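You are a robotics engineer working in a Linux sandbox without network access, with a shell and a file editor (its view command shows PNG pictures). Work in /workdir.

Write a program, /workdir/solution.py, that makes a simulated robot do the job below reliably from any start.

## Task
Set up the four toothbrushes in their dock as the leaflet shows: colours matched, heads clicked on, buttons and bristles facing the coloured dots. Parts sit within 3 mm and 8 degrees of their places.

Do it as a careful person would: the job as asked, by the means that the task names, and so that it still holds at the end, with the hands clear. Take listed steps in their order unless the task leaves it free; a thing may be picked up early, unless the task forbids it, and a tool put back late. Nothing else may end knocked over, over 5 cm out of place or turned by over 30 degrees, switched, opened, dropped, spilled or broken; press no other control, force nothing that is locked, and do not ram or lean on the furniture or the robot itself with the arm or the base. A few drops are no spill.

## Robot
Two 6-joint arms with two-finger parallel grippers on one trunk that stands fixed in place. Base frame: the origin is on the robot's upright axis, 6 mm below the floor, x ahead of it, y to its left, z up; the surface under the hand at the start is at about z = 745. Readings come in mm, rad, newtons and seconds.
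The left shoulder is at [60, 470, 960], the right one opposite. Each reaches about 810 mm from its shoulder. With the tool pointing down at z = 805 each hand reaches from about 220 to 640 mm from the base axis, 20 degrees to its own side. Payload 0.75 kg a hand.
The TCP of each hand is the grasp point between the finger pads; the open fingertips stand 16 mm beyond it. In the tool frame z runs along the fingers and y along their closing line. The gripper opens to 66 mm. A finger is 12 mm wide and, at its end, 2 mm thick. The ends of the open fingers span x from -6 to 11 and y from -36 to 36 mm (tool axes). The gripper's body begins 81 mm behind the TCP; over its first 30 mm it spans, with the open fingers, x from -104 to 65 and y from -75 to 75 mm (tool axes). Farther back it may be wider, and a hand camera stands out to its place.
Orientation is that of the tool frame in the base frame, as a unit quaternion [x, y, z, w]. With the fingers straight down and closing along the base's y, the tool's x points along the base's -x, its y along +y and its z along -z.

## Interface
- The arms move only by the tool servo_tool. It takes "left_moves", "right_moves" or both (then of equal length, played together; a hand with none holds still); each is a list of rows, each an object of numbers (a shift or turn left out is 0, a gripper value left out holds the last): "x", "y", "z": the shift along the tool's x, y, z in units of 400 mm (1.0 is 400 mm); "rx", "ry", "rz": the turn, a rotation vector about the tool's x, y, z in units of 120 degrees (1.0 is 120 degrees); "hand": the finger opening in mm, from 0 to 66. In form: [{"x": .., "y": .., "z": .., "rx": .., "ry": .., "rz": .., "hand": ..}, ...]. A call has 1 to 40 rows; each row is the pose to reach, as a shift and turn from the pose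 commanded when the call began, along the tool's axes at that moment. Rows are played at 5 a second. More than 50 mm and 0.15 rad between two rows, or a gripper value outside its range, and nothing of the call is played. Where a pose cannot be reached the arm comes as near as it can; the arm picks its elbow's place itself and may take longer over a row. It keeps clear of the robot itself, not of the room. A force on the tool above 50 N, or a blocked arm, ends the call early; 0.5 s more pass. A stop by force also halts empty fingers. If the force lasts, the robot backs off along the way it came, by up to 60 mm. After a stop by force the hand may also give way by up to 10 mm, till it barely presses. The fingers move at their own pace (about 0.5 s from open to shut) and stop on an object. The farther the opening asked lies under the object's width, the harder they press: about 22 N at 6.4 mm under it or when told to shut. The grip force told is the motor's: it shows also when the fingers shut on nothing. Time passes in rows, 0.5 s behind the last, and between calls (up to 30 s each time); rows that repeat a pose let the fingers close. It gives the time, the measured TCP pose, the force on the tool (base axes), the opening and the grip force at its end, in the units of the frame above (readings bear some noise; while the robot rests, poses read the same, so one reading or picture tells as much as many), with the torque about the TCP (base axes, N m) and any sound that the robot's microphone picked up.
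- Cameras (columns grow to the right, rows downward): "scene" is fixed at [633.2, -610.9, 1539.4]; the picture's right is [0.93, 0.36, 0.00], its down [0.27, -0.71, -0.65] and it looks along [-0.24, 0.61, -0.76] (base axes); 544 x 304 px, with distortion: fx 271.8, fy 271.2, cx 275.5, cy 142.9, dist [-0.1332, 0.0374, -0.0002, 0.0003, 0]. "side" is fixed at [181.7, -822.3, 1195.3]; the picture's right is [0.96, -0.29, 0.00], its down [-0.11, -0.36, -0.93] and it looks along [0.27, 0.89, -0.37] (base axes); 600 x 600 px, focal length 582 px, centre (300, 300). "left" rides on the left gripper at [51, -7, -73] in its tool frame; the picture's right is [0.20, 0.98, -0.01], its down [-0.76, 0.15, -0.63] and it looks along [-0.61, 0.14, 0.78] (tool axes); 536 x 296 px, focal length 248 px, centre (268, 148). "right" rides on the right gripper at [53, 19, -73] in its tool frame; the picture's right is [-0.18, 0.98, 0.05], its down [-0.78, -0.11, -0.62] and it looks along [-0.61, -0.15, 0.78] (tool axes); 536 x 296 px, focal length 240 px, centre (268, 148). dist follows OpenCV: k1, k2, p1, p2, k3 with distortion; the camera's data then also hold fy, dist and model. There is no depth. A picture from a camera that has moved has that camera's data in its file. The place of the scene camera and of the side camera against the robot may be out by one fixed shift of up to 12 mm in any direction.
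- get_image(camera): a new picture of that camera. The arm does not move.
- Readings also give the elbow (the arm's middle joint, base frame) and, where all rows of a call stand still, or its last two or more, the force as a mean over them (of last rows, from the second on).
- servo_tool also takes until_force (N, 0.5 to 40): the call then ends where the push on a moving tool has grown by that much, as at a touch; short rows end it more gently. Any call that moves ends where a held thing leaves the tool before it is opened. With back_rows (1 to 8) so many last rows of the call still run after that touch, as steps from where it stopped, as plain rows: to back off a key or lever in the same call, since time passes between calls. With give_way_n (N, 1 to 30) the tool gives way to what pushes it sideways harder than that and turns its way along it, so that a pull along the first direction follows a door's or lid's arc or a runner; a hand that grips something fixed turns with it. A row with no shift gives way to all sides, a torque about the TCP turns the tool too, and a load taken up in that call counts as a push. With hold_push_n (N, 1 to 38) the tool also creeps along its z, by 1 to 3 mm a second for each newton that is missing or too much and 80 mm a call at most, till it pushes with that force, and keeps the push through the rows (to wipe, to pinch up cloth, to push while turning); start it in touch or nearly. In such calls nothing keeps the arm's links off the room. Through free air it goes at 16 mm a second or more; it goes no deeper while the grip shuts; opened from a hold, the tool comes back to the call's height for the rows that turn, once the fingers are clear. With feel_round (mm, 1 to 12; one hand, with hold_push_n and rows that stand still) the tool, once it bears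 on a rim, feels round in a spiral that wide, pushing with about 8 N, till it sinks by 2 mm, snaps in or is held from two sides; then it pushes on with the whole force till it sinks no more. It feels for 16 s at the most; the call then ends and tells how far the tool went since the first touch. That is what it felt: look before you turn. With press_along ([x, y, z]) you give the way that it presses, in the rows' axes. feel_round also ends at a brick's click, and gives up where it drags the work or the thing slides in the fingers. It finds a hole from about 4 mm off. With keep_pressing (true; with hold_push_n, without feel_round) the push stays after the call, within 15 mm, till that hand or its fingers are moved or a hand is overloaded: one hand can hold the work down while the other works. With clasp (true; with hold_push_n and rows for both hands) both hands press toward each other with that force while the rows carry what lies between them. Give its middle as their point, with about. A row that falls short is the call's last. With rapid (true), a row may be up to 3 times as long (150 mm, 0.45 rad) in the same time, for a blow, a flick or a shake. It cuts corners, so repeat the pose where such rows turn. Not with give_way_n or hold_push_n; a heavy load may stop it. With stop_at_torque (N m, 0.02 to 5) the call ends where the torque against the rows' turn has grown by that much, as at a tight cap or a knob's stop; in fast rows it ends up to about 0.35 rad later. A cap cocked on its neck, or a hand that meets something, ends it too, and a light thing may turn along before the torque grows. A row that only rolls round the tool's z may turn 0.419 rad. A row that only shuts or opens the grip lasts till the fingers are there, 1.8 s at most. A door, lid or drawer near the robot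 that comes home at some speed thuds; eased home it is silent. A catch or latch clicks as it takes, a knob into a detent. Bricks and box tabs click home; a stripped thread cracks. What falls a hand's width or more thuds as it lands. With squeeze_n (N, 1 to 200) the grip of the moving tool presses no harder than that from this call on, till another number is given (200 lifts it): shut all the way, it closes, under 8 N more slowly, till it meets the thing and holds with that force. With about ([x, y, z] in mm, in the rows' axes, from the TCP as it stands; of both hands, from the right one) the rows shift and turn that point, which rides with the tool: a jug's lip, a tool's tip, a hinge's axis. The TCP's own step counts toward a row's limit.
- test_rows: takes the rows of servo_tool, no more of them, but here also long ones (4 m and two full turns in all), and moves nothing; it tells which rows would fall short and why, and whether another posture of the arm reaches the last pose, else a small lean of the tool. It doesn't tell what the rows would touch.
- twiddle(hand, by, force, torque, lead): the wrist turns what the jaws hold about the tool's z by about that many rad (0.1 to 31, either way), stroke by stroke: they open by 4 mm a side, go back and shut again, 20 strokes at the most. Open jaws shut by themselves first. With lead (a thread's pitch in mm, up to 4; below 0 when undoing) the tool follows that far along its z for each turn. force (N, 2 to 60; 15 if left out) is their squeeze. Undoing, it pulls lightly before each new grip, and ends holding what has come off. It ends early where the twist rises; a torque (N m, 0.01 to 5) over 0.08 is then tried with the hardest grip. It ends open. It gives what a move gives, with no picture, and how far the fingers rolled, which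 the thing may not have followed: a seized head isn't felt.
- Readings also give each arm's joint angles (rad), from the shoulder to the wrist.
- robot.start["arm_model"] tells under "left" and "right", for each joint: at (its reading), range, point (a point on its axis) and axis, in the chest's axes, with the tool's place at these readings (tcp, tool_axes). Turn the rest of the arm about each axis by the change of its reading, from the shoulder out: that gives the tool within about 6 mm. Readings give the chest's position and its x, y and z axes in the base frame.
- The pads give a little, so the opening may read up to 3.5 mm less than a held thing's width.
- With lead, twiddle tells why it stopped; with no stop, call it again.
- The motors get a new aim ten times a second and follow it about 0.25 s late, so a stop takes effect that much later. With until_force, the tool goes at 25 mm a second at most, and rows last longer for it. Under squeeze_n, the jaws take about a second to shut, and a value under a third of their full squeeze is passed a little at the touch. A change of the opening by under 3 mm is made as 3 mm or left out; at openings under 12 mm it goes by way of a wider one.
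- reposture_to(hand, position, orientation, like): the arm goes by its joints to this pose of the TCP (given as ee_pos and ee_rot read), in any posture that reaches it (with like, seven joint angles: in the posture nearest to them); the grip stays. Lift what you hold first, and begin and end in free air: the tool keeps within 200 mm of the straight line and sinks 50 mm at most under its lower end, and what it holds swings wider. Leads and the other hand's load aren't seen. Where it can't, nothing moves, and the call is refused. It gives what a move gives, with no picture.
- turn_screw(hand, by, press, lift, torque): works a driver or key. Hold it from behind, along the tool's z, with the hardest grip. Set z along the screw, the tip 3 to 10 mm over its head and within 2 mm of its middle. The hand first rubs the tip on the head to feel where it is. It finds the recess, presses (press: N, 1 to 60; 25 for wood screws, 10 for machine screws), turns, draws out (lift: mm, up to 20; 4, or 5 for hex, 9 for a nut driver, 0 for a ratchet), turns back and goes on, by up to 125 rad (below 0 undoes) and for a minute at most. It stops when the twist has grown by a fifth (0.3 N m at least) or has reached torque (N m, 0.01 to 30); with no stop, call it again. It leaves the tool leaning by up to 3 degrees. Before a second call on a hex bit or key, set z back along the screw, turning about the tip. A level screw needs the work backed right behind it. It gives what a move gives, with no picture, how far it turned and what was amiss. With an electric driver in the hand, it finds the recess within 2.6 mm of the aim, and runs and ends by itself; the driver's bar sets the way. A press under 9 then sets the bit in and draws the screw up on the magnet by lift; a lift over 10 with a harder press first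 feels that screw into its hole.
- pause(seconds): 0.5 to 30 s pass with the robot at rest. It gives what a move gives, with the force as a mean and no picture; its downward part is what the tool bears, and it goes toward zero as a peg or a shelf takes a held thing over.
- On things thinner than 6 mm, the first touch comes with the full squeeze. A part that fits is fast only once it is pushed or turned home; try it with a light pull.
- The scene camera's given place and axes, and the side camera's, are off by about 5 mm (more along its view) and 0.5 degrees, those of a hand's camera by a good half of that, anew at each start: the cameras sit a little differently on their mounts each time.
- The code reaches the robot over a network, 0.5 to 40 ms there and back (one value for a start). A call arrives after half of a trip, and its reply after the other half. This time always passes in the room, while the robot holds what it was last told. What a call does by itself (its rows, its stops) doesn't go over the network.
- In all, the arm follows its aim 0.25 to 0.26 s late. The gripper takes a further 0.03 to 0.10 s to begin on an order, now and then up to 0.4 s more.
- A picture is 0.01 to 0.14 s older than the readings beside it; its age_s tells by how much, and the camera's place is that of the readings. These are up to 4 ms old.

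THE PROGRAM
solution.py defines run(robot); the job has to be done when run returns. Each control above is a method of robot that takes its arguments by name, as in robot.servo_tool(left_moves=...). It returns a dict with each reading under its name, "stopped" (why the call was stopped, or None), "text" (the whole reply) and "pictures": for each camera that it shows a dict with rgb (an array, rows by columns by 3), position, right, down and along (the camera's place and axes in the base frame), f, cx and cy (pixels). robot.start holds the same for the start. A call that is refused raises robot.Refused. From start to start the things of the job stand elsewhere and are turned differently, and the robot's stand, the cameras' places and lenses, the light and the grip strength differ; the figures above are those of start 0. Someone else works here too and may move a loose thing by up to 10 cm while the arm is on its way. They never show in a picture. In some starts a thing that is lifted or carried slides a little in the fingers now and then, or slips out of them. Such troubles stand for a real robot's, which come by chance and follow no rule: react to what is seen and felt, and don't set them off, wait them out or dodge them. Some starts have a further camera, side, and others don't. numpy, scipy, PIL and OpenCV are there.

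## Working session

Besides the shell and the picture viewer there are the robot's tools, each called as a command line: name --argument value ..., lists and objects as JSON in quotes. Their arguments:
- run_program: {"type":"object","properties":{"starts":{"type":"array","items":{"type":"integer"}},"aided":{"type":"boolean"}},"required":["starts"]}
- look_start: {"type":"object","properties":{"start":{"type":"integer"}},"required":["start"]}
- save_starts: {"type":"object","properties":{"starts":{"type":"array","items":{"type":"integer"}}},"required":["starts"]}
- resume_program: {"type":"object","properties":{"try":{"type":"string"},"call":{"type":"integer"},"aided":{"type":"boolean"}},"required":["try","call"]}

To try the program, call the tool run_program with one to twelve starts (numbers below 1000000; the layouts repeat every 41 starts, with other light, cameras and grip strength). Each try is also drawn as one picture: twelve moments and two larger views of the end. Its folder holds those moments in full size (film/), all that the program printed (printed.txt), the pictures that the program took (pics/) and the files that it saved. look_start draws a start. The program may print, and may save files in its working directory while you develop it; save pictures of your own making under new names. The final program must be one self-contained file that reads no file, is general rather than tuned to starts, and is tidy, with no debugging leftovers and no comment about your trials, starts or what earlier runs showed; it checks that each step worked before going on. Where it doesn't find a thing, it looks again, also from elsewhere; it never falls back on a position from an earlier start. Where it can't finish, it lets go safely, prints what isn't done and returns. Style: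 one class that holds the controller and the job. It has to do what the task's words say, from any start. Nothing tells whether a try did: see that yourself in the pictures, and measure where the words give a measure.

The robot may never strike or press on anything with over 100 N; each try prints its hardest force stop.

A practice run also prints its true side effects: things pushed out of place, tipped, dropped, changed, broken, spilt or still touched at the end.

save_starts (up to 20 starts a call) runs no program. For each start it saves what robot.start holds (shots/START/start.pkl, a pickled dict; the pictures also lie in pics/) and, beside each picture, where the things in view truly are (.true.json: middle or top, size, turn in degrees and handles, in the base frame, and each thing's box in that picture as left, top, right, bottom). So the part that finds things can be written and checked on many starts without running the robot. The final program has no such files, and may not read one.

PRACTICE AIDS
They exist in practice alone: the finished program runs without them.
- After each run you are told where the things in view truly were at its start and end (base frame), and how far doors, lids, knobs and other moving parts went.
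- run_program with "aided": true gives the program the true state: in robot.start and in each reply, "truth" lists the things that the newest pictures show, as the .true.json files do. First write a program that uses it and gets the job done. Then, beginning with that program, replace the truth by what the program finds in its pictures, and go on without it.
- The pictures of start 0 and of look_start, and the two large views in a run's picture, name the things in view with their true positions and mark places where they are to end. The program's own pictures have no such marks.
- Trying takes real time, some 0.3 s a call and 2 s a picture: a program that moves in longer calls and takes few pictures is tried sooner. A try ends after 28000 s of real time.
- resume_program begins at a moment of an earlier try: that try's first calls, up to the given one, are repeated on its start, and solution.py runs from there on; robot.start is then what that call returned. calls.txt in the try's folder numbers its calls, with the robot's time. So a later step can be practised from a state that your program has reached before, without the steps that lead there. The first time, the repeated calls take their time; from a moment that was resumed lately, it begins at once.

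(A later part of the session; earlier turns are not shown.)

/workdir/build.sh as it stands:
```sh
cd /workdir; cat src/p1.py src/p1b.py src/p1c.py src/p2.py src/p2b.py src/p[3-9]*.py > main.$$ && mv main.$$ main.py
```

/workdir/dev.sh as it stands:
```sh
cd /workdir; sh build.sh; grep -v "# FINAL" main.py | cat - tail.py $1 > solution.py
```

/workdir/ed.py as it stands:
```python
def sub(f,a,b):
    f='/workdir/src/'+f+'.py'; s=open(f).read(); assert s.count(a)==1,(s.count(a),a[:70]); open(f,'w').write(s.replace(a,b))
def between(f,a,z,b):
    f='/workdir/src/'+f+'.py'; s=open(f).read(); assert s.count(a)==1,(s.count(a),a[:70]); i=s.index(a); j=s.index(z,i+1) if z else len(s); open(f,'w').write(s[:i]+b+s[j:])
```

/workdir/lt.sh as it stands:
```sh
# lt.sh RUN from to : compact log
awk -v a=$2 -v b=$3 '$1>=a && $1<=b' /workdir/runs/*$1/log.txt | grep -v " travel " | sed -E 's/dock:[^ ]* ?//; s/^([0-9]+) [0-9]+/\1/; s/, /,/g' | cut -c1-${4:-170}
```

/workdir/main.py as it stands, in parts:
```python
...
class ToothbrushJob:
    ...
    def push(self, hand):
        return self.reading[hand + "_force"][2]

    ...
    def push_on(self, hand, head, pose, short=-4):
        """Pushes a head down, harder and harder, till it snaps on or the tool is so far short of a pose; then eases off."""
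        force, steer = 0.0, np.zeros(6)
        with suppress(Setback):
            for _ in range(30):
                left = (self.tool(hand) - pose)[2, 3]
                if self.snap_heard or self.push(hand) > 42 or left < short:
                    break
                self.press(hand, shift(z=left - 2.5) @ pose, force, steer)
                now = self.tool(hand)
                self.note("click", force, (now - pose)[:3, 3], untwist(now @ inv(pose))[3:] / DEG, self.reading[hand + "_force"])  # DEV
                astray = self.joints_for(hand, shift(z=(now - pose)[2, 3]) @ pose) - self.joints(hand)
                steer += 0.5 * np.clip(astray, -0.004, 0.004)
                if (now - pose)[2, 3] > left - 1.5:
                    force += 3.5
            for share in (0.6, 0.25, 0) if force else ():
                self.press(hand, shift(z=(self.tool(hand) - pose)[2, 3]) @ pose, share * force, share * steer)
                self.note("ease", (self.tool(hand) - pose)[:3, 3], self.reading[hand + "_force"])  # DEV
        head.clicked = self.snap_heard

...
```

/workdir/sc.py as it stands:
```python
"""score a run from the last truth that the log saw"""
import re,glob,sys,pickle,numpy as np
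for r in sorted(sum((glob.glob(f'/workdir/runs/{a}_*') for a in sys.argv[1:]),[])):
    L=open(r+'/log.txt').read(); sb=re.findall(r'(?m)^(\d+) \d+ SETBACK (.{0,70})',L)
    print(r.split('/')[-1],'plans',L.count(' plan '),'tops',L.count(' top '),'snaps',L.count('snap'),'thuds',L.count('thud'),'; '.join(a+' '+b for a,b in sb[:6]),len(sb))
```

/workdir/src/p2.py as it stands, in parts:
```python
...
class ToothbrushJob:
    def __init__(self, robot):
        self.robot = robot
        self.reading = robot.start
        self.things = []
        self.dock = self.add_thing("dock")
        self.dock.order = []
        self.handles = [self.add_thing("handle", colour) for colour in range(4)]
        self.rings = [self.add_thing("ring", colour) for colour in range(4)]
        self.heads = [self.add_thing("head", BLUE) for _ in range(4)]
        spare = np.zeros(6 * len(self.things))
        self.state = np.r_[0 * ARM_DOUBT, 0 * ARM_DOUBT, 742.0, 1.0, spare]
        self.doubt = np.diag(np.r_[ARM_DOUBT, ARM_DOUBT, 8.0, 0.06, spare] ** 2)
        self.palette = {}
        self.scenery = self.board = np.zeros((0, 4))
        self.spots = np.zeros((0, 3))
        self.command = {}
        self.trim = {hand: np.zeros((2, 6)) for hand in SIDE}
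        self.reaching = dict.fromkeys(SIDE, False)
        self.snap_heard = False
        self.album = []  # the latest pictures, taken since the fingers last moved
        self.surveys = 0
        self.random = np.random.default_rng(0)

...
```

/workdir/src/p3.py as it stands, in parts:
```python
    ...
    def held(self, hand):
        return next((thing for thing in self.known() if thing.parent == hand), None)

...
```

run_program --starts '[66,108,515,77,119,161,203,245]' --aided true

```text
start 66: the program ran to its end; ended at 1687 s after 746 calls; force stops 0; side effects: none; picture: runs/025_start66/film.png
truly, at the start (base frame, mm): toothbrush dock middle [500.0, 69.0, 757.0], turned 160.0 degrees; pink toothbrush handle middle [324.0, 312.0, 817.0], turned -97.0 degrees; pink marker ring middle [276.0, 26.0, 747.0], turned -179.0 degrees; blue toothbrush handle middle [546.0, 305.0, 817.0], turned -97.0 degrees; blue marker ring middle [329.0, -333.0, 747.0], turned 139.0 degrees; green toothbrush handle middle [293.0, 196.0, 817.0], turned -95.0 degrees; green marker ring middle [373.0, -119.0, 747.0], turned -38.0 degrees; purple toothbrush handle middle [460.0, 230.0, 817.0], turned -137.0 degrees; purple marker ring middle [511.0, -265.0, 747.0], turned -53.0 degrees; brush head middle [435.0, -246.0, 786.0], turned -125.0 degrees; brush head middle [412.0, -295.0, 786.0], turned -124.0 degrees; brush head middle [424.0, -337.0, 786.0], turned -105.0 degrees; brush head middle [404.0, -372.0, 786.0], turned -96.0 degrees; brush head holder middle [420.0, -308.0, 754.0], turned -108.0 degrees
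truly, at the end (base frame, mm): toothbrush dock middle [500.0, 69.0, 757.0], turned 160.0 degrees; pink toothbrush handle middle [588.0, 28.0, 828.0], turned 163.0 degrees; pink marker ring middle [588.0, 28.0, 879.0], turned 101.0 degrees; blue toothbrush handle middle [528.0, 51.0, 828.0], turned 160.0 degrees; blue marker ring middle [529.0, 51.0, 879.0], turned -113.0 degrees; green toothbrush handle middle [468.0, 72.0, 828.0], turned 159.0 degrees; green marker ring middle [469.0, 72.0, 879.0], turned 49.0 degrees; purple toothbrush handle middle [408.0, 94.0, 828.0], turned 160.0 degrees; purple marker ring middle [408.0, 94.0, 879.0], turned 102.0 degrees; brush head middle [408.0, 96.0, 919.0], turned 160.0 degrees; brush head middle [469.0, 74.0, 919.0], turned 160.0 degrees; brush head middle [529.0, 53.0, 919.0], turned 159.0 degrees; brush head middle [589.0, 30.0, 919.0], turned 161.0 degrees; brush head holder middle [420.0, -308.0, 754.0], turned -108.0 degrees
All four toothbrushes are set up.
calls 746 pics 179 cpu 120

start 108: the program ran to its end; ended at 1757 s after 795 calls; force stops 0; side effects: none; picture: runs/025_start108/film.png
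truly, at the start (base frame, mm): toothbrush dock middle [412.0, 194.0, 758.0], turned -173.0 degrees; pink toothbrush handle middle [302.0, 397.0, 824.0], turned -30.0 degrees; pink marker ring middle [249.0, -303.0, 746.0], turned 123.0 degrees; blue toothbrush handle middle [448.0, 444.0, 824.0], turned -147.0 degrees; blue marker ring middle [535.0, -281.0, 746.0], turned -158.0 degrees; green toothbrush handle middle [354.0, 293.0, 824.0], turned -83.0 degrees; green marker ring middle [316.0, 19.0, 746.0], turned -127.0 degrees; purple toothbrush handle middle [370.0, 360.0, 824.0], turned -98.0 degrees; purple marker ring middle [492.0, -262.0, 746.0], turned 134.0 degrees; brush head middle [416.0, -39.0, 790.0], turned -51.0 degrees; brush head middle [431.0, -68.0, 790.0], turned -47.0 degrees; brush head middle [468.0, -84.0, 790.0], turned -48.0 degrees; brush head middle [478.0, -140.0, 790.0], turned -40.0 degrees; brush head holder middle [456.0, -86.0, 754.0], turned -56.0 degrees; leaflet middle [752.0, -103.0, 880.0], turned -91.0 degrees
truly, at the end (base frame, mm): toothbrush dock middle [414.0, 193.0, 758.0], turned -173.0 degrees; pink toothbrush handle middle [521.0, 198.0, 836.0], turned -171.0 degrees; pink marker ring middle [520.0, 199.0, 892.0], turned -67.0 degrees; blue toothbrush handle middle [449.0, 190.0, 836.0], turned -173.0 degrees; blue marker ring middle [450.0, 190.0, 892.0], turned 11.0 degrees; green toothbrush handle middle [381.0, 180.0, 836.0], turned -172.0 degrees; green marker ring middle [380.0, 179.0, 892.0], turned -95.0 degrees; purple toothbrush handle middle [311.0, 172.0, 836.0], turned -174.0 degrees; purple marker ring middle [311.0, 172.0, 892.0], turned 115.0 degrees; brush head middle [449.0, 192.0, 937.0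], turned -173.0 degrees; brush head middle [380.0, 182.0, 936.0], turned -172.0 degrees; brush head middle [311.0, 174.0, 937.0], turned -173.0 degrees; brush head middle [520.0, 201.0, 937.0], turned -172.0 degrees
All four toothbrushes are set up.
calls 795 pics 185 cpu 162

start 515: the program ran to its end; ended at 1527 s after 720 calls; force stops 0; side effects: none; picture: runs/025_start515/film.png
truly, at the start (base frame, mm): toothbrush dock middle [459.0, 0.0, 753.0], turned 105.0 degrees; pink toothbrush handle middle [632.0, 134.0, 818.0], turned -47.0 degrees; pink marker ring middle [363.0, -162.0, 741.0], turned 77.0 degrees; blue toothbrush handle middle [316.0, 121.0, 818.0], turned -161.0 degrees; blue marker ring middle [411.0, -442.0, 741.0], turned 100.0 degrees; green toothbrush handle middle [497.0, 304.0, 818.0], turned -53.0 degrees; green marker ring middle [601.0, -331.0, 741.0], turned 130.0 degrees; purple toothbrush handle middle [579.0, 233.0, 818.0], turned -112.0 degrees; purple marker ring middle [419.0, -273.0, 741.0], turned -164.0 degrees; brush head middle [555.0, -224.0, 784.0], turned -106.0 degrees; brush head middle [513.0, -258.0, 784.0], turned -117.0 degrees; brush head middle [501.0, -300.0, 784.0], turned -102.0 degrees; brush head middle [483.0, -343.0, 784.0], turned -102.0 degrees; brush head holder middle [530.0, -275.0, 748.0], turned -110.0 degrees
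truly, at the end (base frame, mm): toothbrush dock middle [459.0, 0.0, 753.0], turned 105.0 degrees; pink toothbrush handle middle [478.0, -104.0, 830.0], turned 104.0 degrees; pink marker ring middle [478.0, -104.0, 885.0], turned -107.0 degrees; blue toothbrush handle middle [459.0, -36.0, 830.0], turned 104.0 degrees; blue marker ring middle [459.0, -36.0, 885.0], turned -130.0 degrees; green toothbrush handle middle [441.0, 31.0, 830.0], turned 104.0 degrees; green marker ring middle [442.0, 31.0, 885.0], turned 87.0 degrees; purple toothbrush handle middle [424.0, 99.0, 830.0], turned 104.0 degrees; purple marker ring middle [424.0, 99.0, 885.0], turned -62.0 degrees; brush head middle [444.0, 32.0, 929.0], turned 103.0 degrees; brush head middle [426.0, 100.0, 929.0], turned 105.0 degrees; brush head middle [480.0, -103.0, 929.0], turned 104.0 degrees; brush head middle [462.0, -35.0, 929.0], turned 105.0 degrees
All four toothbrushes are set up.
calls 720 pics 171 cpu 123

start 77: the program ran to its end; ended at 1342 s after 686 calls; force stops 0; side effects: none; picture: runs/025_start77/film.png
truly, at the start (base frame, mm): toothbrush dock middle [562.0, 2.0, 755.0], turned -64.0 degrees; pink toothbrush handle middle [352.0, 138.0, 816.0], turned -97.0 degrees; pink marker ring middle [347.0, -83.0, 744.0], turned -103.0 degrees; blue toothbrush handle middle [625.0, 183.0, 816.0], turned -148.0 degrees; blue marker ring middle [354.0, -448.0, 744.0], turned -86.0 degrees; green toothbrush handle middle [581.0, 235.0, 816.0], turned -87.0 degrees; green marker ring middle [577.0, -331.0, 744.0], turned -53.0 degrees; purple toothbrush handle middle [497.0, 211.0, 816.0], turned -77.0 degrees; purple marker ring middle [364.0, -249.0, 744.0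], turned 177.0 degrees; brush head middle [504.0, -234.0, 785.0], turned -77.0 degrees; brush head middle [466.0, -273.0, 785.0], turned -115.0 degrees; brush head middle [474.0, -331.0, 785.0], turned -106.0 degrees; brush head middle [439.0, -398.0, 785.0], turned -106.0 degrees; brush head holder middle [477.0, -323.0, 752.0], turned -103.0 degrees; leaflet middle [786.0, -277.0, 872.0], turned -104.0 degrees
truly, at the end (base frame, mm): toothbrush dock middle [562.0, 2.0, 755.0], turned -64.0 degrees; pink toothbrush handle middle [525.0, 93.0, 827.0], turned -63.0 degrees; pink marker ring middle [525.0, 93.0, 879.0], turned -102.0 degrees; blue toothbrush handle middle [555.0, 34.0, 827.0], turned -64.0 degrees; blue marker ring middle [555.0, 33.0, 879.0], turned -140.0 degrees; green toothbrush handle middle [584.0, -24.0, 827.0], turned -66.0 degrees; green marker ring middle [584.0, -24.0, 879.0], turned -100.0 degrees; purple toothbrush handle middle [613.0, -82.0, 827.0], turned -64.0 degrees; purple marker ring middle [613.0, -81.0, 879.0], turned -146.0 degrees; brush head middle [611.0, -82.0, 920.0], turned -64.0 degrees; brush head middle [582.0, -25.0, 920.0], turned -65.0 degrees; brush head middle [553.0, 33.0, 920.0], turned -65.0 degrees; brush head middle [523.0, 92.0, 920.0], turned -64.0 degrees; brush head holder middle [477.0, -323.0, 752.0], turned -103.0 degrees
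All four toothbrushes are set up.
calls 686 pics 161 cpu 107

start 119: the program ran to its end; ended at 1745 s after 803 calls; force stops 0; side effects: none; picture: runs/025_start119/film.png
truly, at the start (base frame, mm): toothbrush dock middle [577.0, 155.0, 746.0], turned 9.0 degrees; pink toothbrush handle middle [395.0, 284.0, 807.0], turned -14.0 degrees; pink marker ring middle [375.0, 57.0, 735.0], turned -127.0 degrees; blue toothbrush handle middle [253.0, 345.0, 807.0], turned -157.0 degrees; blue marker ring middle [548.0, 25.0, 735.0], turned 49.0 degrees; green toothbrush handle middle [519.0, 400.0, 807.0], turned -64.0 degrees; green marker ring middle [449.0, -19.0, 735.0], turned -117.0 degrees; purple toothbrush handle middle [593.0, 302.0, 807.0], turned -135.0 degrees; purple marker ring middle [524.0, -420.0, 735.0], turned 25.0 degrees; brush head middle [517.0, -63.0, 776.0], turned -111.0 degrees; brush head middle [499.0, -118.0, 776.0], turned -106.0 degrees; brush head middle [474.0, -162.0, 776.0], turned -102.0 degrees; brush head middle [437.0, -231.0, 776.0], turned -122.0 degrees; brush head holder middle [476.0, -146.0, 744.0], turned -118.0 degrees
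truly, at the end (base frame, mm): toothbrush dock middle [577.0, 156.0, 746.0], turned 9.0 degrees; pink toothbrush handle middle [480.0, 147.0, 818.0], turned 10.0 degrees; pink marker ring middle [480.0, 147.0, 869.0], turned -130.0 degrees; blue toothbrush handle middle [544.0, 159.0, 818.0], turned 11.0 degrees; blue marker ring middle [544.0, 159.0, 869.0], turned -25.0 degrees; green toothbrush handle middle [608.0, 169.0, 818.0], turned 9.0 degrees; green marker ring middle [608.0, 169.0, 869.0], turned -102.0 degrees; purple toothbrush handle middle [672.0, 179.0, 818.0], turned 8.0 degrees; purple marker ring middle [672.0, 179.0, 869.0], turned 12.0 degrees; brush head middle [545.0, 157.0, 910.0], turned 9.0 degrees; brush head middle [480.0, 145.0, 910.0], turned 10.0 degrees; brush head middle [609.0, 167.0, 910.0], turned 11.0 degrees; brush head middle [673.0, 177.0, 910.0], turned 9.0 degrees
All four toothbrushes are set up.
calls 803 pics 197 cpu 130

start 161: the program ran to its end; ended at 1625 s after 746 calls; force stops 0; side effects: none; picture: runs/025_start161/film.png
truly, at the start (base frame, mm): toothbrush dock middle [371.0, 145.0, 753.0], turned 87.0 degrees; pink toothbrush handle middle [454.0, 224.0, 813.0], turned -103.0 degrees; pink marker ring middle [492.0, -104.0, 742.0], turned -148.0 degrees; blue toothbrush handle middle [491.0, 187.0, 813.0], turned -98.0 degrees; blue marker ring middle [393.0, -238.0, 742.0], turned -81.0 degrees; green toothbrush handle middle [584.0, 347.0, 813.0], turned -37.0 degrees; green marker ring middle [378.0, -135.0, 742.0], turned -111.0 degrees; purple toothbrush handle middle [282.0, 257.0, 813.0], turned -102.0 degrees; purple marker ring middle [437.0, -105.0, 742.0],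 turned 149.0 degrees; brush head middle [571.0, -164.0, 782.0], turned -104.0 degrees; brush head middle [533.0, -197.0, 782.0], turned -130.0 degrees; brush head middle [513.0, -266.0, 782.0], turned -111.0 degrees; brush head middle [482.0, -301.0, 782.0], turned -121.0 degrees; brush head holder middle [530.0, -231.0, 750.0], turned -116.0 degrees
truly, at the end (base frame, mm): toothbrush dock middle [371.0, 145.0, 753.0], turned 87.0 degrees; pink toothbrush handle middle [358.0, 49.0, 823.0], turned 86.0 degrees; pink marker ring middle [358.0, 49.0, 874.0], turned -83.0 degrees; blue toothbrush handle middle [362.0, 113.0, 823.0], turned 87.0 degrees; blue marker ring middle [362.0, 113.0, 874.0], turned -108.0 degrees; green toothbrush handle middle [365.0, 177.0, 823.0], turned 86.0 degrees; green marker ring middle [365.0, 177.0, 874.0], turned -159.0 degrees; purple toothbrush handle middle [370.0, 240.0, 823.0], turned 85.0 degrees; purple marker ring middle [370.0, 239.0, 874.0], turned 21.0 degrees; brush head middle [372.0, 240.0, 914.0], turned 86.0 degrees; brush head middle [368.0, 177.0, 914.0], turned 87.0 degrees; brush head middle [360.0, 49.0, 914.0], turned 87.0 degrees; brush head middle [365.0, 113.0, 914.0], turned 87.0 degrees
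All four toothbrushes are set up.
calls 746 pics 174 cpu 138

start 203: the program ran to its end; ended at 1476 s after 701 calls; force stops 0; side effects: none; picture: runs/025_start203/film.png
truly, at the start (base frame, mm): toothbrush dock middle [467.0, 185.0, 763.0], turned -92.0 degrees; pink toothbrush handle middle [440.0, 499.0, 830.0], turned -100.0 degrees; pink marker ring middle [461.0, -141.0, 752.0], turned -178.0 degrees; blue toothbrush handle middle [535.0, 474.0, 830.0], turned -138.0 degrees; blue marker ring middle [361.0, -156.0, 752.0], turned 114.0 degrees; green toothbrush handle middle [376.0, 283.0, 830.0], turned -75.0 degrees; green marker ring middle [617.0, -252.0, 752.0], turned -40.0 degrees; purple toothbrush handle middle [582.0, 402.0, 830.0], turned -88.0 degrees; brush head middle [564.0, -41.0, 796.0], turned -92.0 degrees; brush head middle [562.0, -73.0, 796.0], turned -123.0 degrees; brush head middle [563.0, -128.0, 796.0], turned -108.0 degrees; brush head middle [539.0, -208.0, 796.0], turned -135.0 degrees; brush head holder middle [565.0, -118.0, 759.0], turned -98.0 degrees
truly, at the end (base frame, mm): toothbrush dock middle [467.0, 185.0, 763.0], turned -92.0 degrees; pink toothbrush handle middle [479.0, 292.0, 842.0], turned -92.0 degrees; pink marker ring middle [479.0, 292.0, 899.0], turned 106.0 degrees; blue toothbrush handle middle [476.0, 220.0, 842.0], turned -92.0 degrees; blue marker ring middle [476.0, 220.0, 899.0], turned 64.0 degrees; green toothbrush handle middle [473.0, 149.0, 842.0], turned -92.0 degrees; green marker ring middle [474.0, 149.0, 899.0], turned 165.0 degrees; purple toothbrush handle middle [471.0, 78.0, 842.0], turned -91.0 degrees; purple marker ring middle [471.0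, 78.0, 899.0], turned -142.0 degrees; brush head middle [477.0, 292.0, 944.0], turned -92.0 degrees; brush head middle [474.0, 220.0, 944.0], turned -91.0 degrees; brush head middle [471.0, 149.0, 945.0], turned -91.0 degrees; brush head middle [469.0, 78.0, 944.0], turned -92.0 degrees
All four toothbrushes are set up.
calls 701 pics 171 cpu 129

start 245: the program ran to its end; ended at 1390 s after 649 calls; force stops 0; side effects: none; picture: runs/025_start245/film.png
truly, at the start (base frame, mm): toothbrush dock middle [391.0, -175.0, 747.0], turned 69.0 degrees; pink toothbrush handle middle [468.0, 147.0, 810.0], turned -101.0 degrees; pink marker ring middle [348.0, -414.0, 737.0], turned 99.0 degrees; blue toothbrush handle middle [418.0, 286.0, 810.0], turned -140.0 degrees; blue marker ring middle [381.0, -430.0, 737.0], turned 29.0 degrees; green toothbrush handle middle [441.0, 58.0, 810.0], turned -81.0 degrees; green marker ring middle [370.0, -519.0, 737.0], turned -17.0 degrees; purple toothbrush handle middle [623.0, 295.0, 810.0], turned -106.0 degrees; brush head middle [530.0, -244.0, 778.0], turned -125.0 degrees; brush head middle [527.0, -301.0, 778.0], turned -118.0 degrees; brush head middle [489.0, -349.0, 778.0], turned -90.0 degrees; brush head middle [484.0, -394.0, 778.0], turned -90.0 degrees; brush head holder middle [507.0, -331.0, 745.0], turned -106.0 degrees
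truly, at the end (base frame, mm): toothbrush dock middle [391.0, -175.0, 747.0], turned 69.0 degrees; pink toothbrush handle middle [348.0, -264.0, 821.0], turned 69.0 degrees; pink marker ring middle [349.0, -264.0, 873.0], turned -169.0 degrees; blue toothbrush handle middle [373.0, -203.0, 821.0], turned 69.0 degrees; blue marker ring middle [372.0, -203.0, 873.0], turned 55.0 degrees; green toothbrush handle middle [396.0, -141.0, 821.0], turned 69.0 degrees; green marker ring middle [397.0, -141.0, 873.0], turned 47.0 degrees; purple toothbrush handle middle [421.0, -80.0, 821.0], turned 68.0 degrees; purple marker ring middle [421.0, -80.0, 873.0], turned -156.0 degrees; brush head middle [398.0, -142.0, 915.0], turned 70.0 degrees; brush head middle [423.0, -81.0, 915.0], turned 68.0 degrees; brush head middle [375.0, -203.0, 917.0], turned 69.0 degrees; brush head middle [350.0, -265.0, 915.0], turned 70.0 degrees; brush head holder middle [506.0, -332.0, 745.0], turned -106.0 degrees
All four toothbrushes are set up.
calls 649 pics 165 cpu 129
```

```bash
cd /workdir && python3 sc.py 025; for r in runs/025_* runs/024_start515; do echo -n "${r#runs/} "; grep -A1 "heard: snap" $r/log.txt | grep -E " (click|ease) " | sed -E 's/, /,/g' | awk '{split($5,a,","); split($7,b,","); printf "%s %s F%s z%s R%s | ", $1,$3,$4,a[3],b[3]}'; echo; done; grep -h " spin " runs/025_start66/log.txt | cut -c1-80
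```

```text
025_start108 plans 22 tops 0 snaps 4 thuds 0  0
025_start119 plans 22 tops 0 snaps 4 thuds 0  0
025_start161 plans 19 tops 0 snaps 4 thuds 0 251 the pink ring didn't go down 1
025_start203 plans 20 tops 0 snaps 4 thuds 0  0
025_start245 plans 19 tops 0 snaps 4 thuds 0  0
025_start515 plans 19 tops 0 snaps 4 thuds 0  0
025_start66 plans 17 tops 0 snaps 4 thuds 0 240 the pink ring isn't where it was 1
025_start77 plans 19 tops 0 snaps 4 thuds 0  0
025_start108 499 click F14.00 z1.8] R18.0] | 583 click F14.00 z0.7] R18.1] | 686 click F21.00 z-0.7] R20.9] | 778 click F17.50 z0.4] R17.3] | 
025_start119 537 click F10.50 z-0.5] R13.1] | 626 click F7.00 z-0.5] R8.3] | 697 click F28.00 z-1.7] R26.9] | 786 click F14.00 z-0.9] R14.8] | 
025_start161 443 click F28.00 z-1.0] R28.8] | 533 click F24.50 z-1.1] R23.0] | 635 click F24.50 z0.1] R23.7] | 729 click F28.00 z-0.9] R28.8] | 
025_start203 414 click F14.00 z-1.4] R14.9] | 500 click F10.50 z0.5] R13.4] | 588 click F21.00 z-1.9] R21.9] | 683 click F17.50 z-1.4] R16.7] | 
025_start245 457 click F10.50 z-0.5] R13.5] | 513 click F10.50 z1.0] R12.2] | 573 click F7.00 z1.0] R11.2] | 631 click F10.50 z0.0] R15.1] | 
025_start515 457 click F14.00 z-1.2] R15.7] | 548 click F17.50 z-1.4] R14.6] | 612 click F14.00 z-0.4] R14.4] | 702 click F10.50 z-0.7] R11.0] | 
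025_start66 515 click F28.00 z-0.8] R27.5] | 582 click F24.50 z-0.9] R25.5] | 654 click F28.00 z-0.2] R25.1] | 729 click F24.50 z-0.4] R23.2] | 
025_start77 425 click F28.00 z-0.4] R29.4] | 485 click F28.00 z-1.5] R27.6] | 546 click F28.00 z-0.9] R27.2] | 647 click F28.00 z-0.5] R25.6] | 
024_start515 463 click F10.50 z0.9] R13.8] | 552 click F10.50 z0.1] R16.0] | 593 click F10.50 z-0.4] R15.2] | 665 click F10.50 z1.1] R13.6] | 
493 1201 spin 2 [153.0,175.0,180.0,183.0,183.0,178.0,138.0]
500 1223 spin 2 [129.0,156.0,158.0,163.0,163.0,160.0,121.0]
560 1329 spin 2 [145.0,160.0,161.0,165.0,162.0,160.0,157.0]
568 1353 spin 2 [134.0,168.0,169.0,174.0,172.0,149.0,134.0]
632 1464 spin 2 [151.0,180.0,185.0,186.0,185.0,167.0,162.0]
640 1491 spin 2 [124.0,158.0,161.0,164.0,161.0,159.0,130.0]
704 1603 spin 2 [141.0,182.0,183.0,186.0,184.0,180.0,141.0]
712 1628 spin 2 [116.0,152.0,157.0,158.0,154.0,151.0,113.0]
```

```bash
cd /workdir && awk '$1>=484 && $1<=522' runs/025_start66/log.txt | sed -E 's/dock:[^ ]* ?//; s/, /,/g' | cut -c1-130; sh lt.sh 025_start161 236 275 150
```

```text
484 1192 click 0.00 [0.2,-0.4,12.8] [-0.1,-0.1,-0.0] [-5.7,-7.3,1.0]
485 1193 click 3.50 [-0.1,0.3,12.3] [0.1,0.1,-0.0] [-0.7,-1.1,6.6]
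486 1194 click 7.00 [-1.0,-0.2,6.0] [-0.4,0.3,0.0] [-1.4,-2.5,7.4]
487 1195 ease [-0.1,-0.7,6.1] [0.6,1.9,3.0]
488 1196 ease [-0.2,-0.6,6.1] [-0.4,1.8,5.2]
489 1197 ease [0.3,-0.7,6.4] [-1.6,-1.0,1.0]
489 1197 release head [-0.5,0.6,6.4,0.0,-0.1,-0.4]
493 1201 spin 2 [153.0,175.0,180.0,183.0,183.0,178.0,138.0]
493 1201 looked rl head 0.97/0.71/134; head 0.89/0.84/157 | head:[1.5,-6.5,-0.5]y2t0/1
493 1201 plan head 1.29 [('L',45,0.1)]
493 1201 travel right 1 1 [35.6,99.0] 0
496 1215 travel left 1 1 [84.1,27.6] 0
498 1220 looked l head 0.82/0.31/147 | head:[1.5,-6.3,-0.6]y2t0/1
500 1223 spin 2 [129.0,156.0,158.0,163.0,163.0,160.0,121.0]
500 1223 looked l head 0.78/0.24/156 | head:[1.7,-6.2,-0.7]y-2t0/1
505 1231 gripped head 12.99 33.20
507 1234 click 0.00 [-0.5,-0.0,6.3] [-0.1,0.0,0.1] [-4.4,4.5,2.4]
508 1235 click 3.50 [-0.2,-0.1,6.3] [-0.1,-0.1,0.1] [-3.0,2.9,6.1]
509 1236 click 7.00 [-0.1,-0.2,6.1] [-0.1,-0.2,0.1] [-1.6,1.5,10.1]
510 1238 click 10.50 [-0.1,-0.1,5.8] [-0.1,-0.1,-0.0] [1.6,-1.1,13.3]
511 1239 click 14.00 [-0.6,0.1,4.9] [0.1,0.3,-0.0] [-5.3,4.0,15.6]
512 1240 click 17.50 [-0.4,0.2,4.3] [0.1,0.1,-0.1] [-0.8,-0.4,20.3]
513 1241 click 21.00 [-0.9,0.1,4.0] [0.0,0.3,-0.1] [5.2,-3.7,23.9]
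514 1242 click 24.50 [-0.4,0.6,3.9] [0.3,0.1,-0.1] [1.9,-1.9,24.7]
515 1243 reply heard: snap
515 1243 click 28.00 [-1.4,1.2,-0.8] [0.4,0.8,-0.1] [0.0,0.7,27.5]
516 1244 ease [-1.5,0.4,-0.8] [-1.8,1.2,17.9]
517 1245 ease [-1.2,0.3,-0.7] [-3.3,3.3,3.6]
518 1246 ease [-0.6,0.6,-0.6] [4.0,-4.3,-1.9]
518 1246 release head [1.1,-0.3,-0.7,0.0,-0.6,0.0]
521 1251 looked l head 0.82/0.28/147 | head:[0.9,-5.6,0.0]y0t0/0
521 1251 plan head 1.65 [('R',45,0.1)]
521 1251 travel left 1 1 [29.1,99.0] 0
522 1262 travel right 1 1 [99.0,30.0] 0
237 looked rl pink ring 0.92/0.56/51 | pink ring:[-1.6,-0.7,0.6]t0/1
242 looked rl pink ring 0.88/0.51/51 | pink ring:[-1.8,-1.0,1.1]t0/2
248 entry pink ring [0.2,-0.1,13.2,0.3,-0.2,0.2]
249 lower [1.2,1.3,8.7] [5.4,8.7,0.2]
250 lower [1.0,2.4,7.6] [3.2,7.9,1.2]
251 lower [2.4,2.6,7.1] [0.9,3.0,9.6]
251 SETBACK the pink ring didn't go down
256 put pink ring 1.02 [('R',18,0.0)]
260 looked rl pink ring 0.92/0.56/52 | pink ring:[-1.5,-0.9,0.6]t0/2
263 looked rl pink ring 0.88/0.54/52 | pink ring:[-1.2,-0.4,0.2]t0/2
267 entry pink ring [-0.2,0.6,13.0,0.2,-0.1,0.1]
268 lower [0.0,0.1,6.4] [1.5,0.9,2.8]
269 lower [-0.6,-0.5,-0.5] [-0.1,-0.1,1.3]
269 release pink ring [-0.7,0.6,1.0,0.4,0.1,90.0]
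273 looked rl pink ring 0.77/0.75/26; pink ring 0.70/0.84/33 | pink ring:[-1.3,-0.5,0.0]t0/0
273 plan blue ring 1.13 [('R',30,0.1)]
```

```bash
cd /workdir && cat > tmp/e3.py <<'E'
import sys; sys.path.insert(0,'/workdir')
from ed import *
sub('p3','''        self.album = []
''','''        if opening == 0 or self.held(hand):
            self.album = []
''')
sub('p2','taken since the fingers last moved','taken since a part was last touched')
sub('p5','''        force, steer = 0.0, np.zeros(6)
''','''        force, steer, last = 0.0, np.zeros(6), False
''')
sub('p5','''                if self.snap_heard or self.push(hand) > 42 or left < short:
                    break
''','''                if last or self.push(hand) > 42 or left < short and not self.snap_heard:
                    break
                last = self.snap_heard
''')
sub('p5','''"""Pushes a head down, harder and harder, till it snaps on or the tool is so far short of a pose; then eases off."""''',
'''"""Pushes a head down, harder and harder, to just past its snap or so far short of a pose; then eases off."""''')
E
python3 tmp/e3.py && sh dev.sh && python3 -c "import solution"; python3 -c "
import random; random.seed(5)
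L=list(range(41)); random.shuffle(L); print([l+41*random.randint(20,200) for l in L]); print(L)"
```

```text
[2566, 3877, 4104, 2890, 6513, 7934, 7399, 2982, 2744, 8068, 2879, 4840, 3972, 1039, 4632, 5191, 2568, 2342, 3575, 1489, 4270, 3977, 7162, 6988, 857, 7069, 7925, 4377, 1503, 4093, 4521, 4025, 5873, 8121, 4115, 2776, 5864, 5773, 8222, 2681, 1433]
[24, 23, 4, 20, 35, 21, 19, 30, 38, 32, 9, 2, 36, 14, 40, 25, 26, 5, 8, 13, 6, 0, 28, 18, 37, 17, 12, 31, 27, 34, 11, 7, 10, 3, 15, 29, 1, 33, 22, 16, 39]
```

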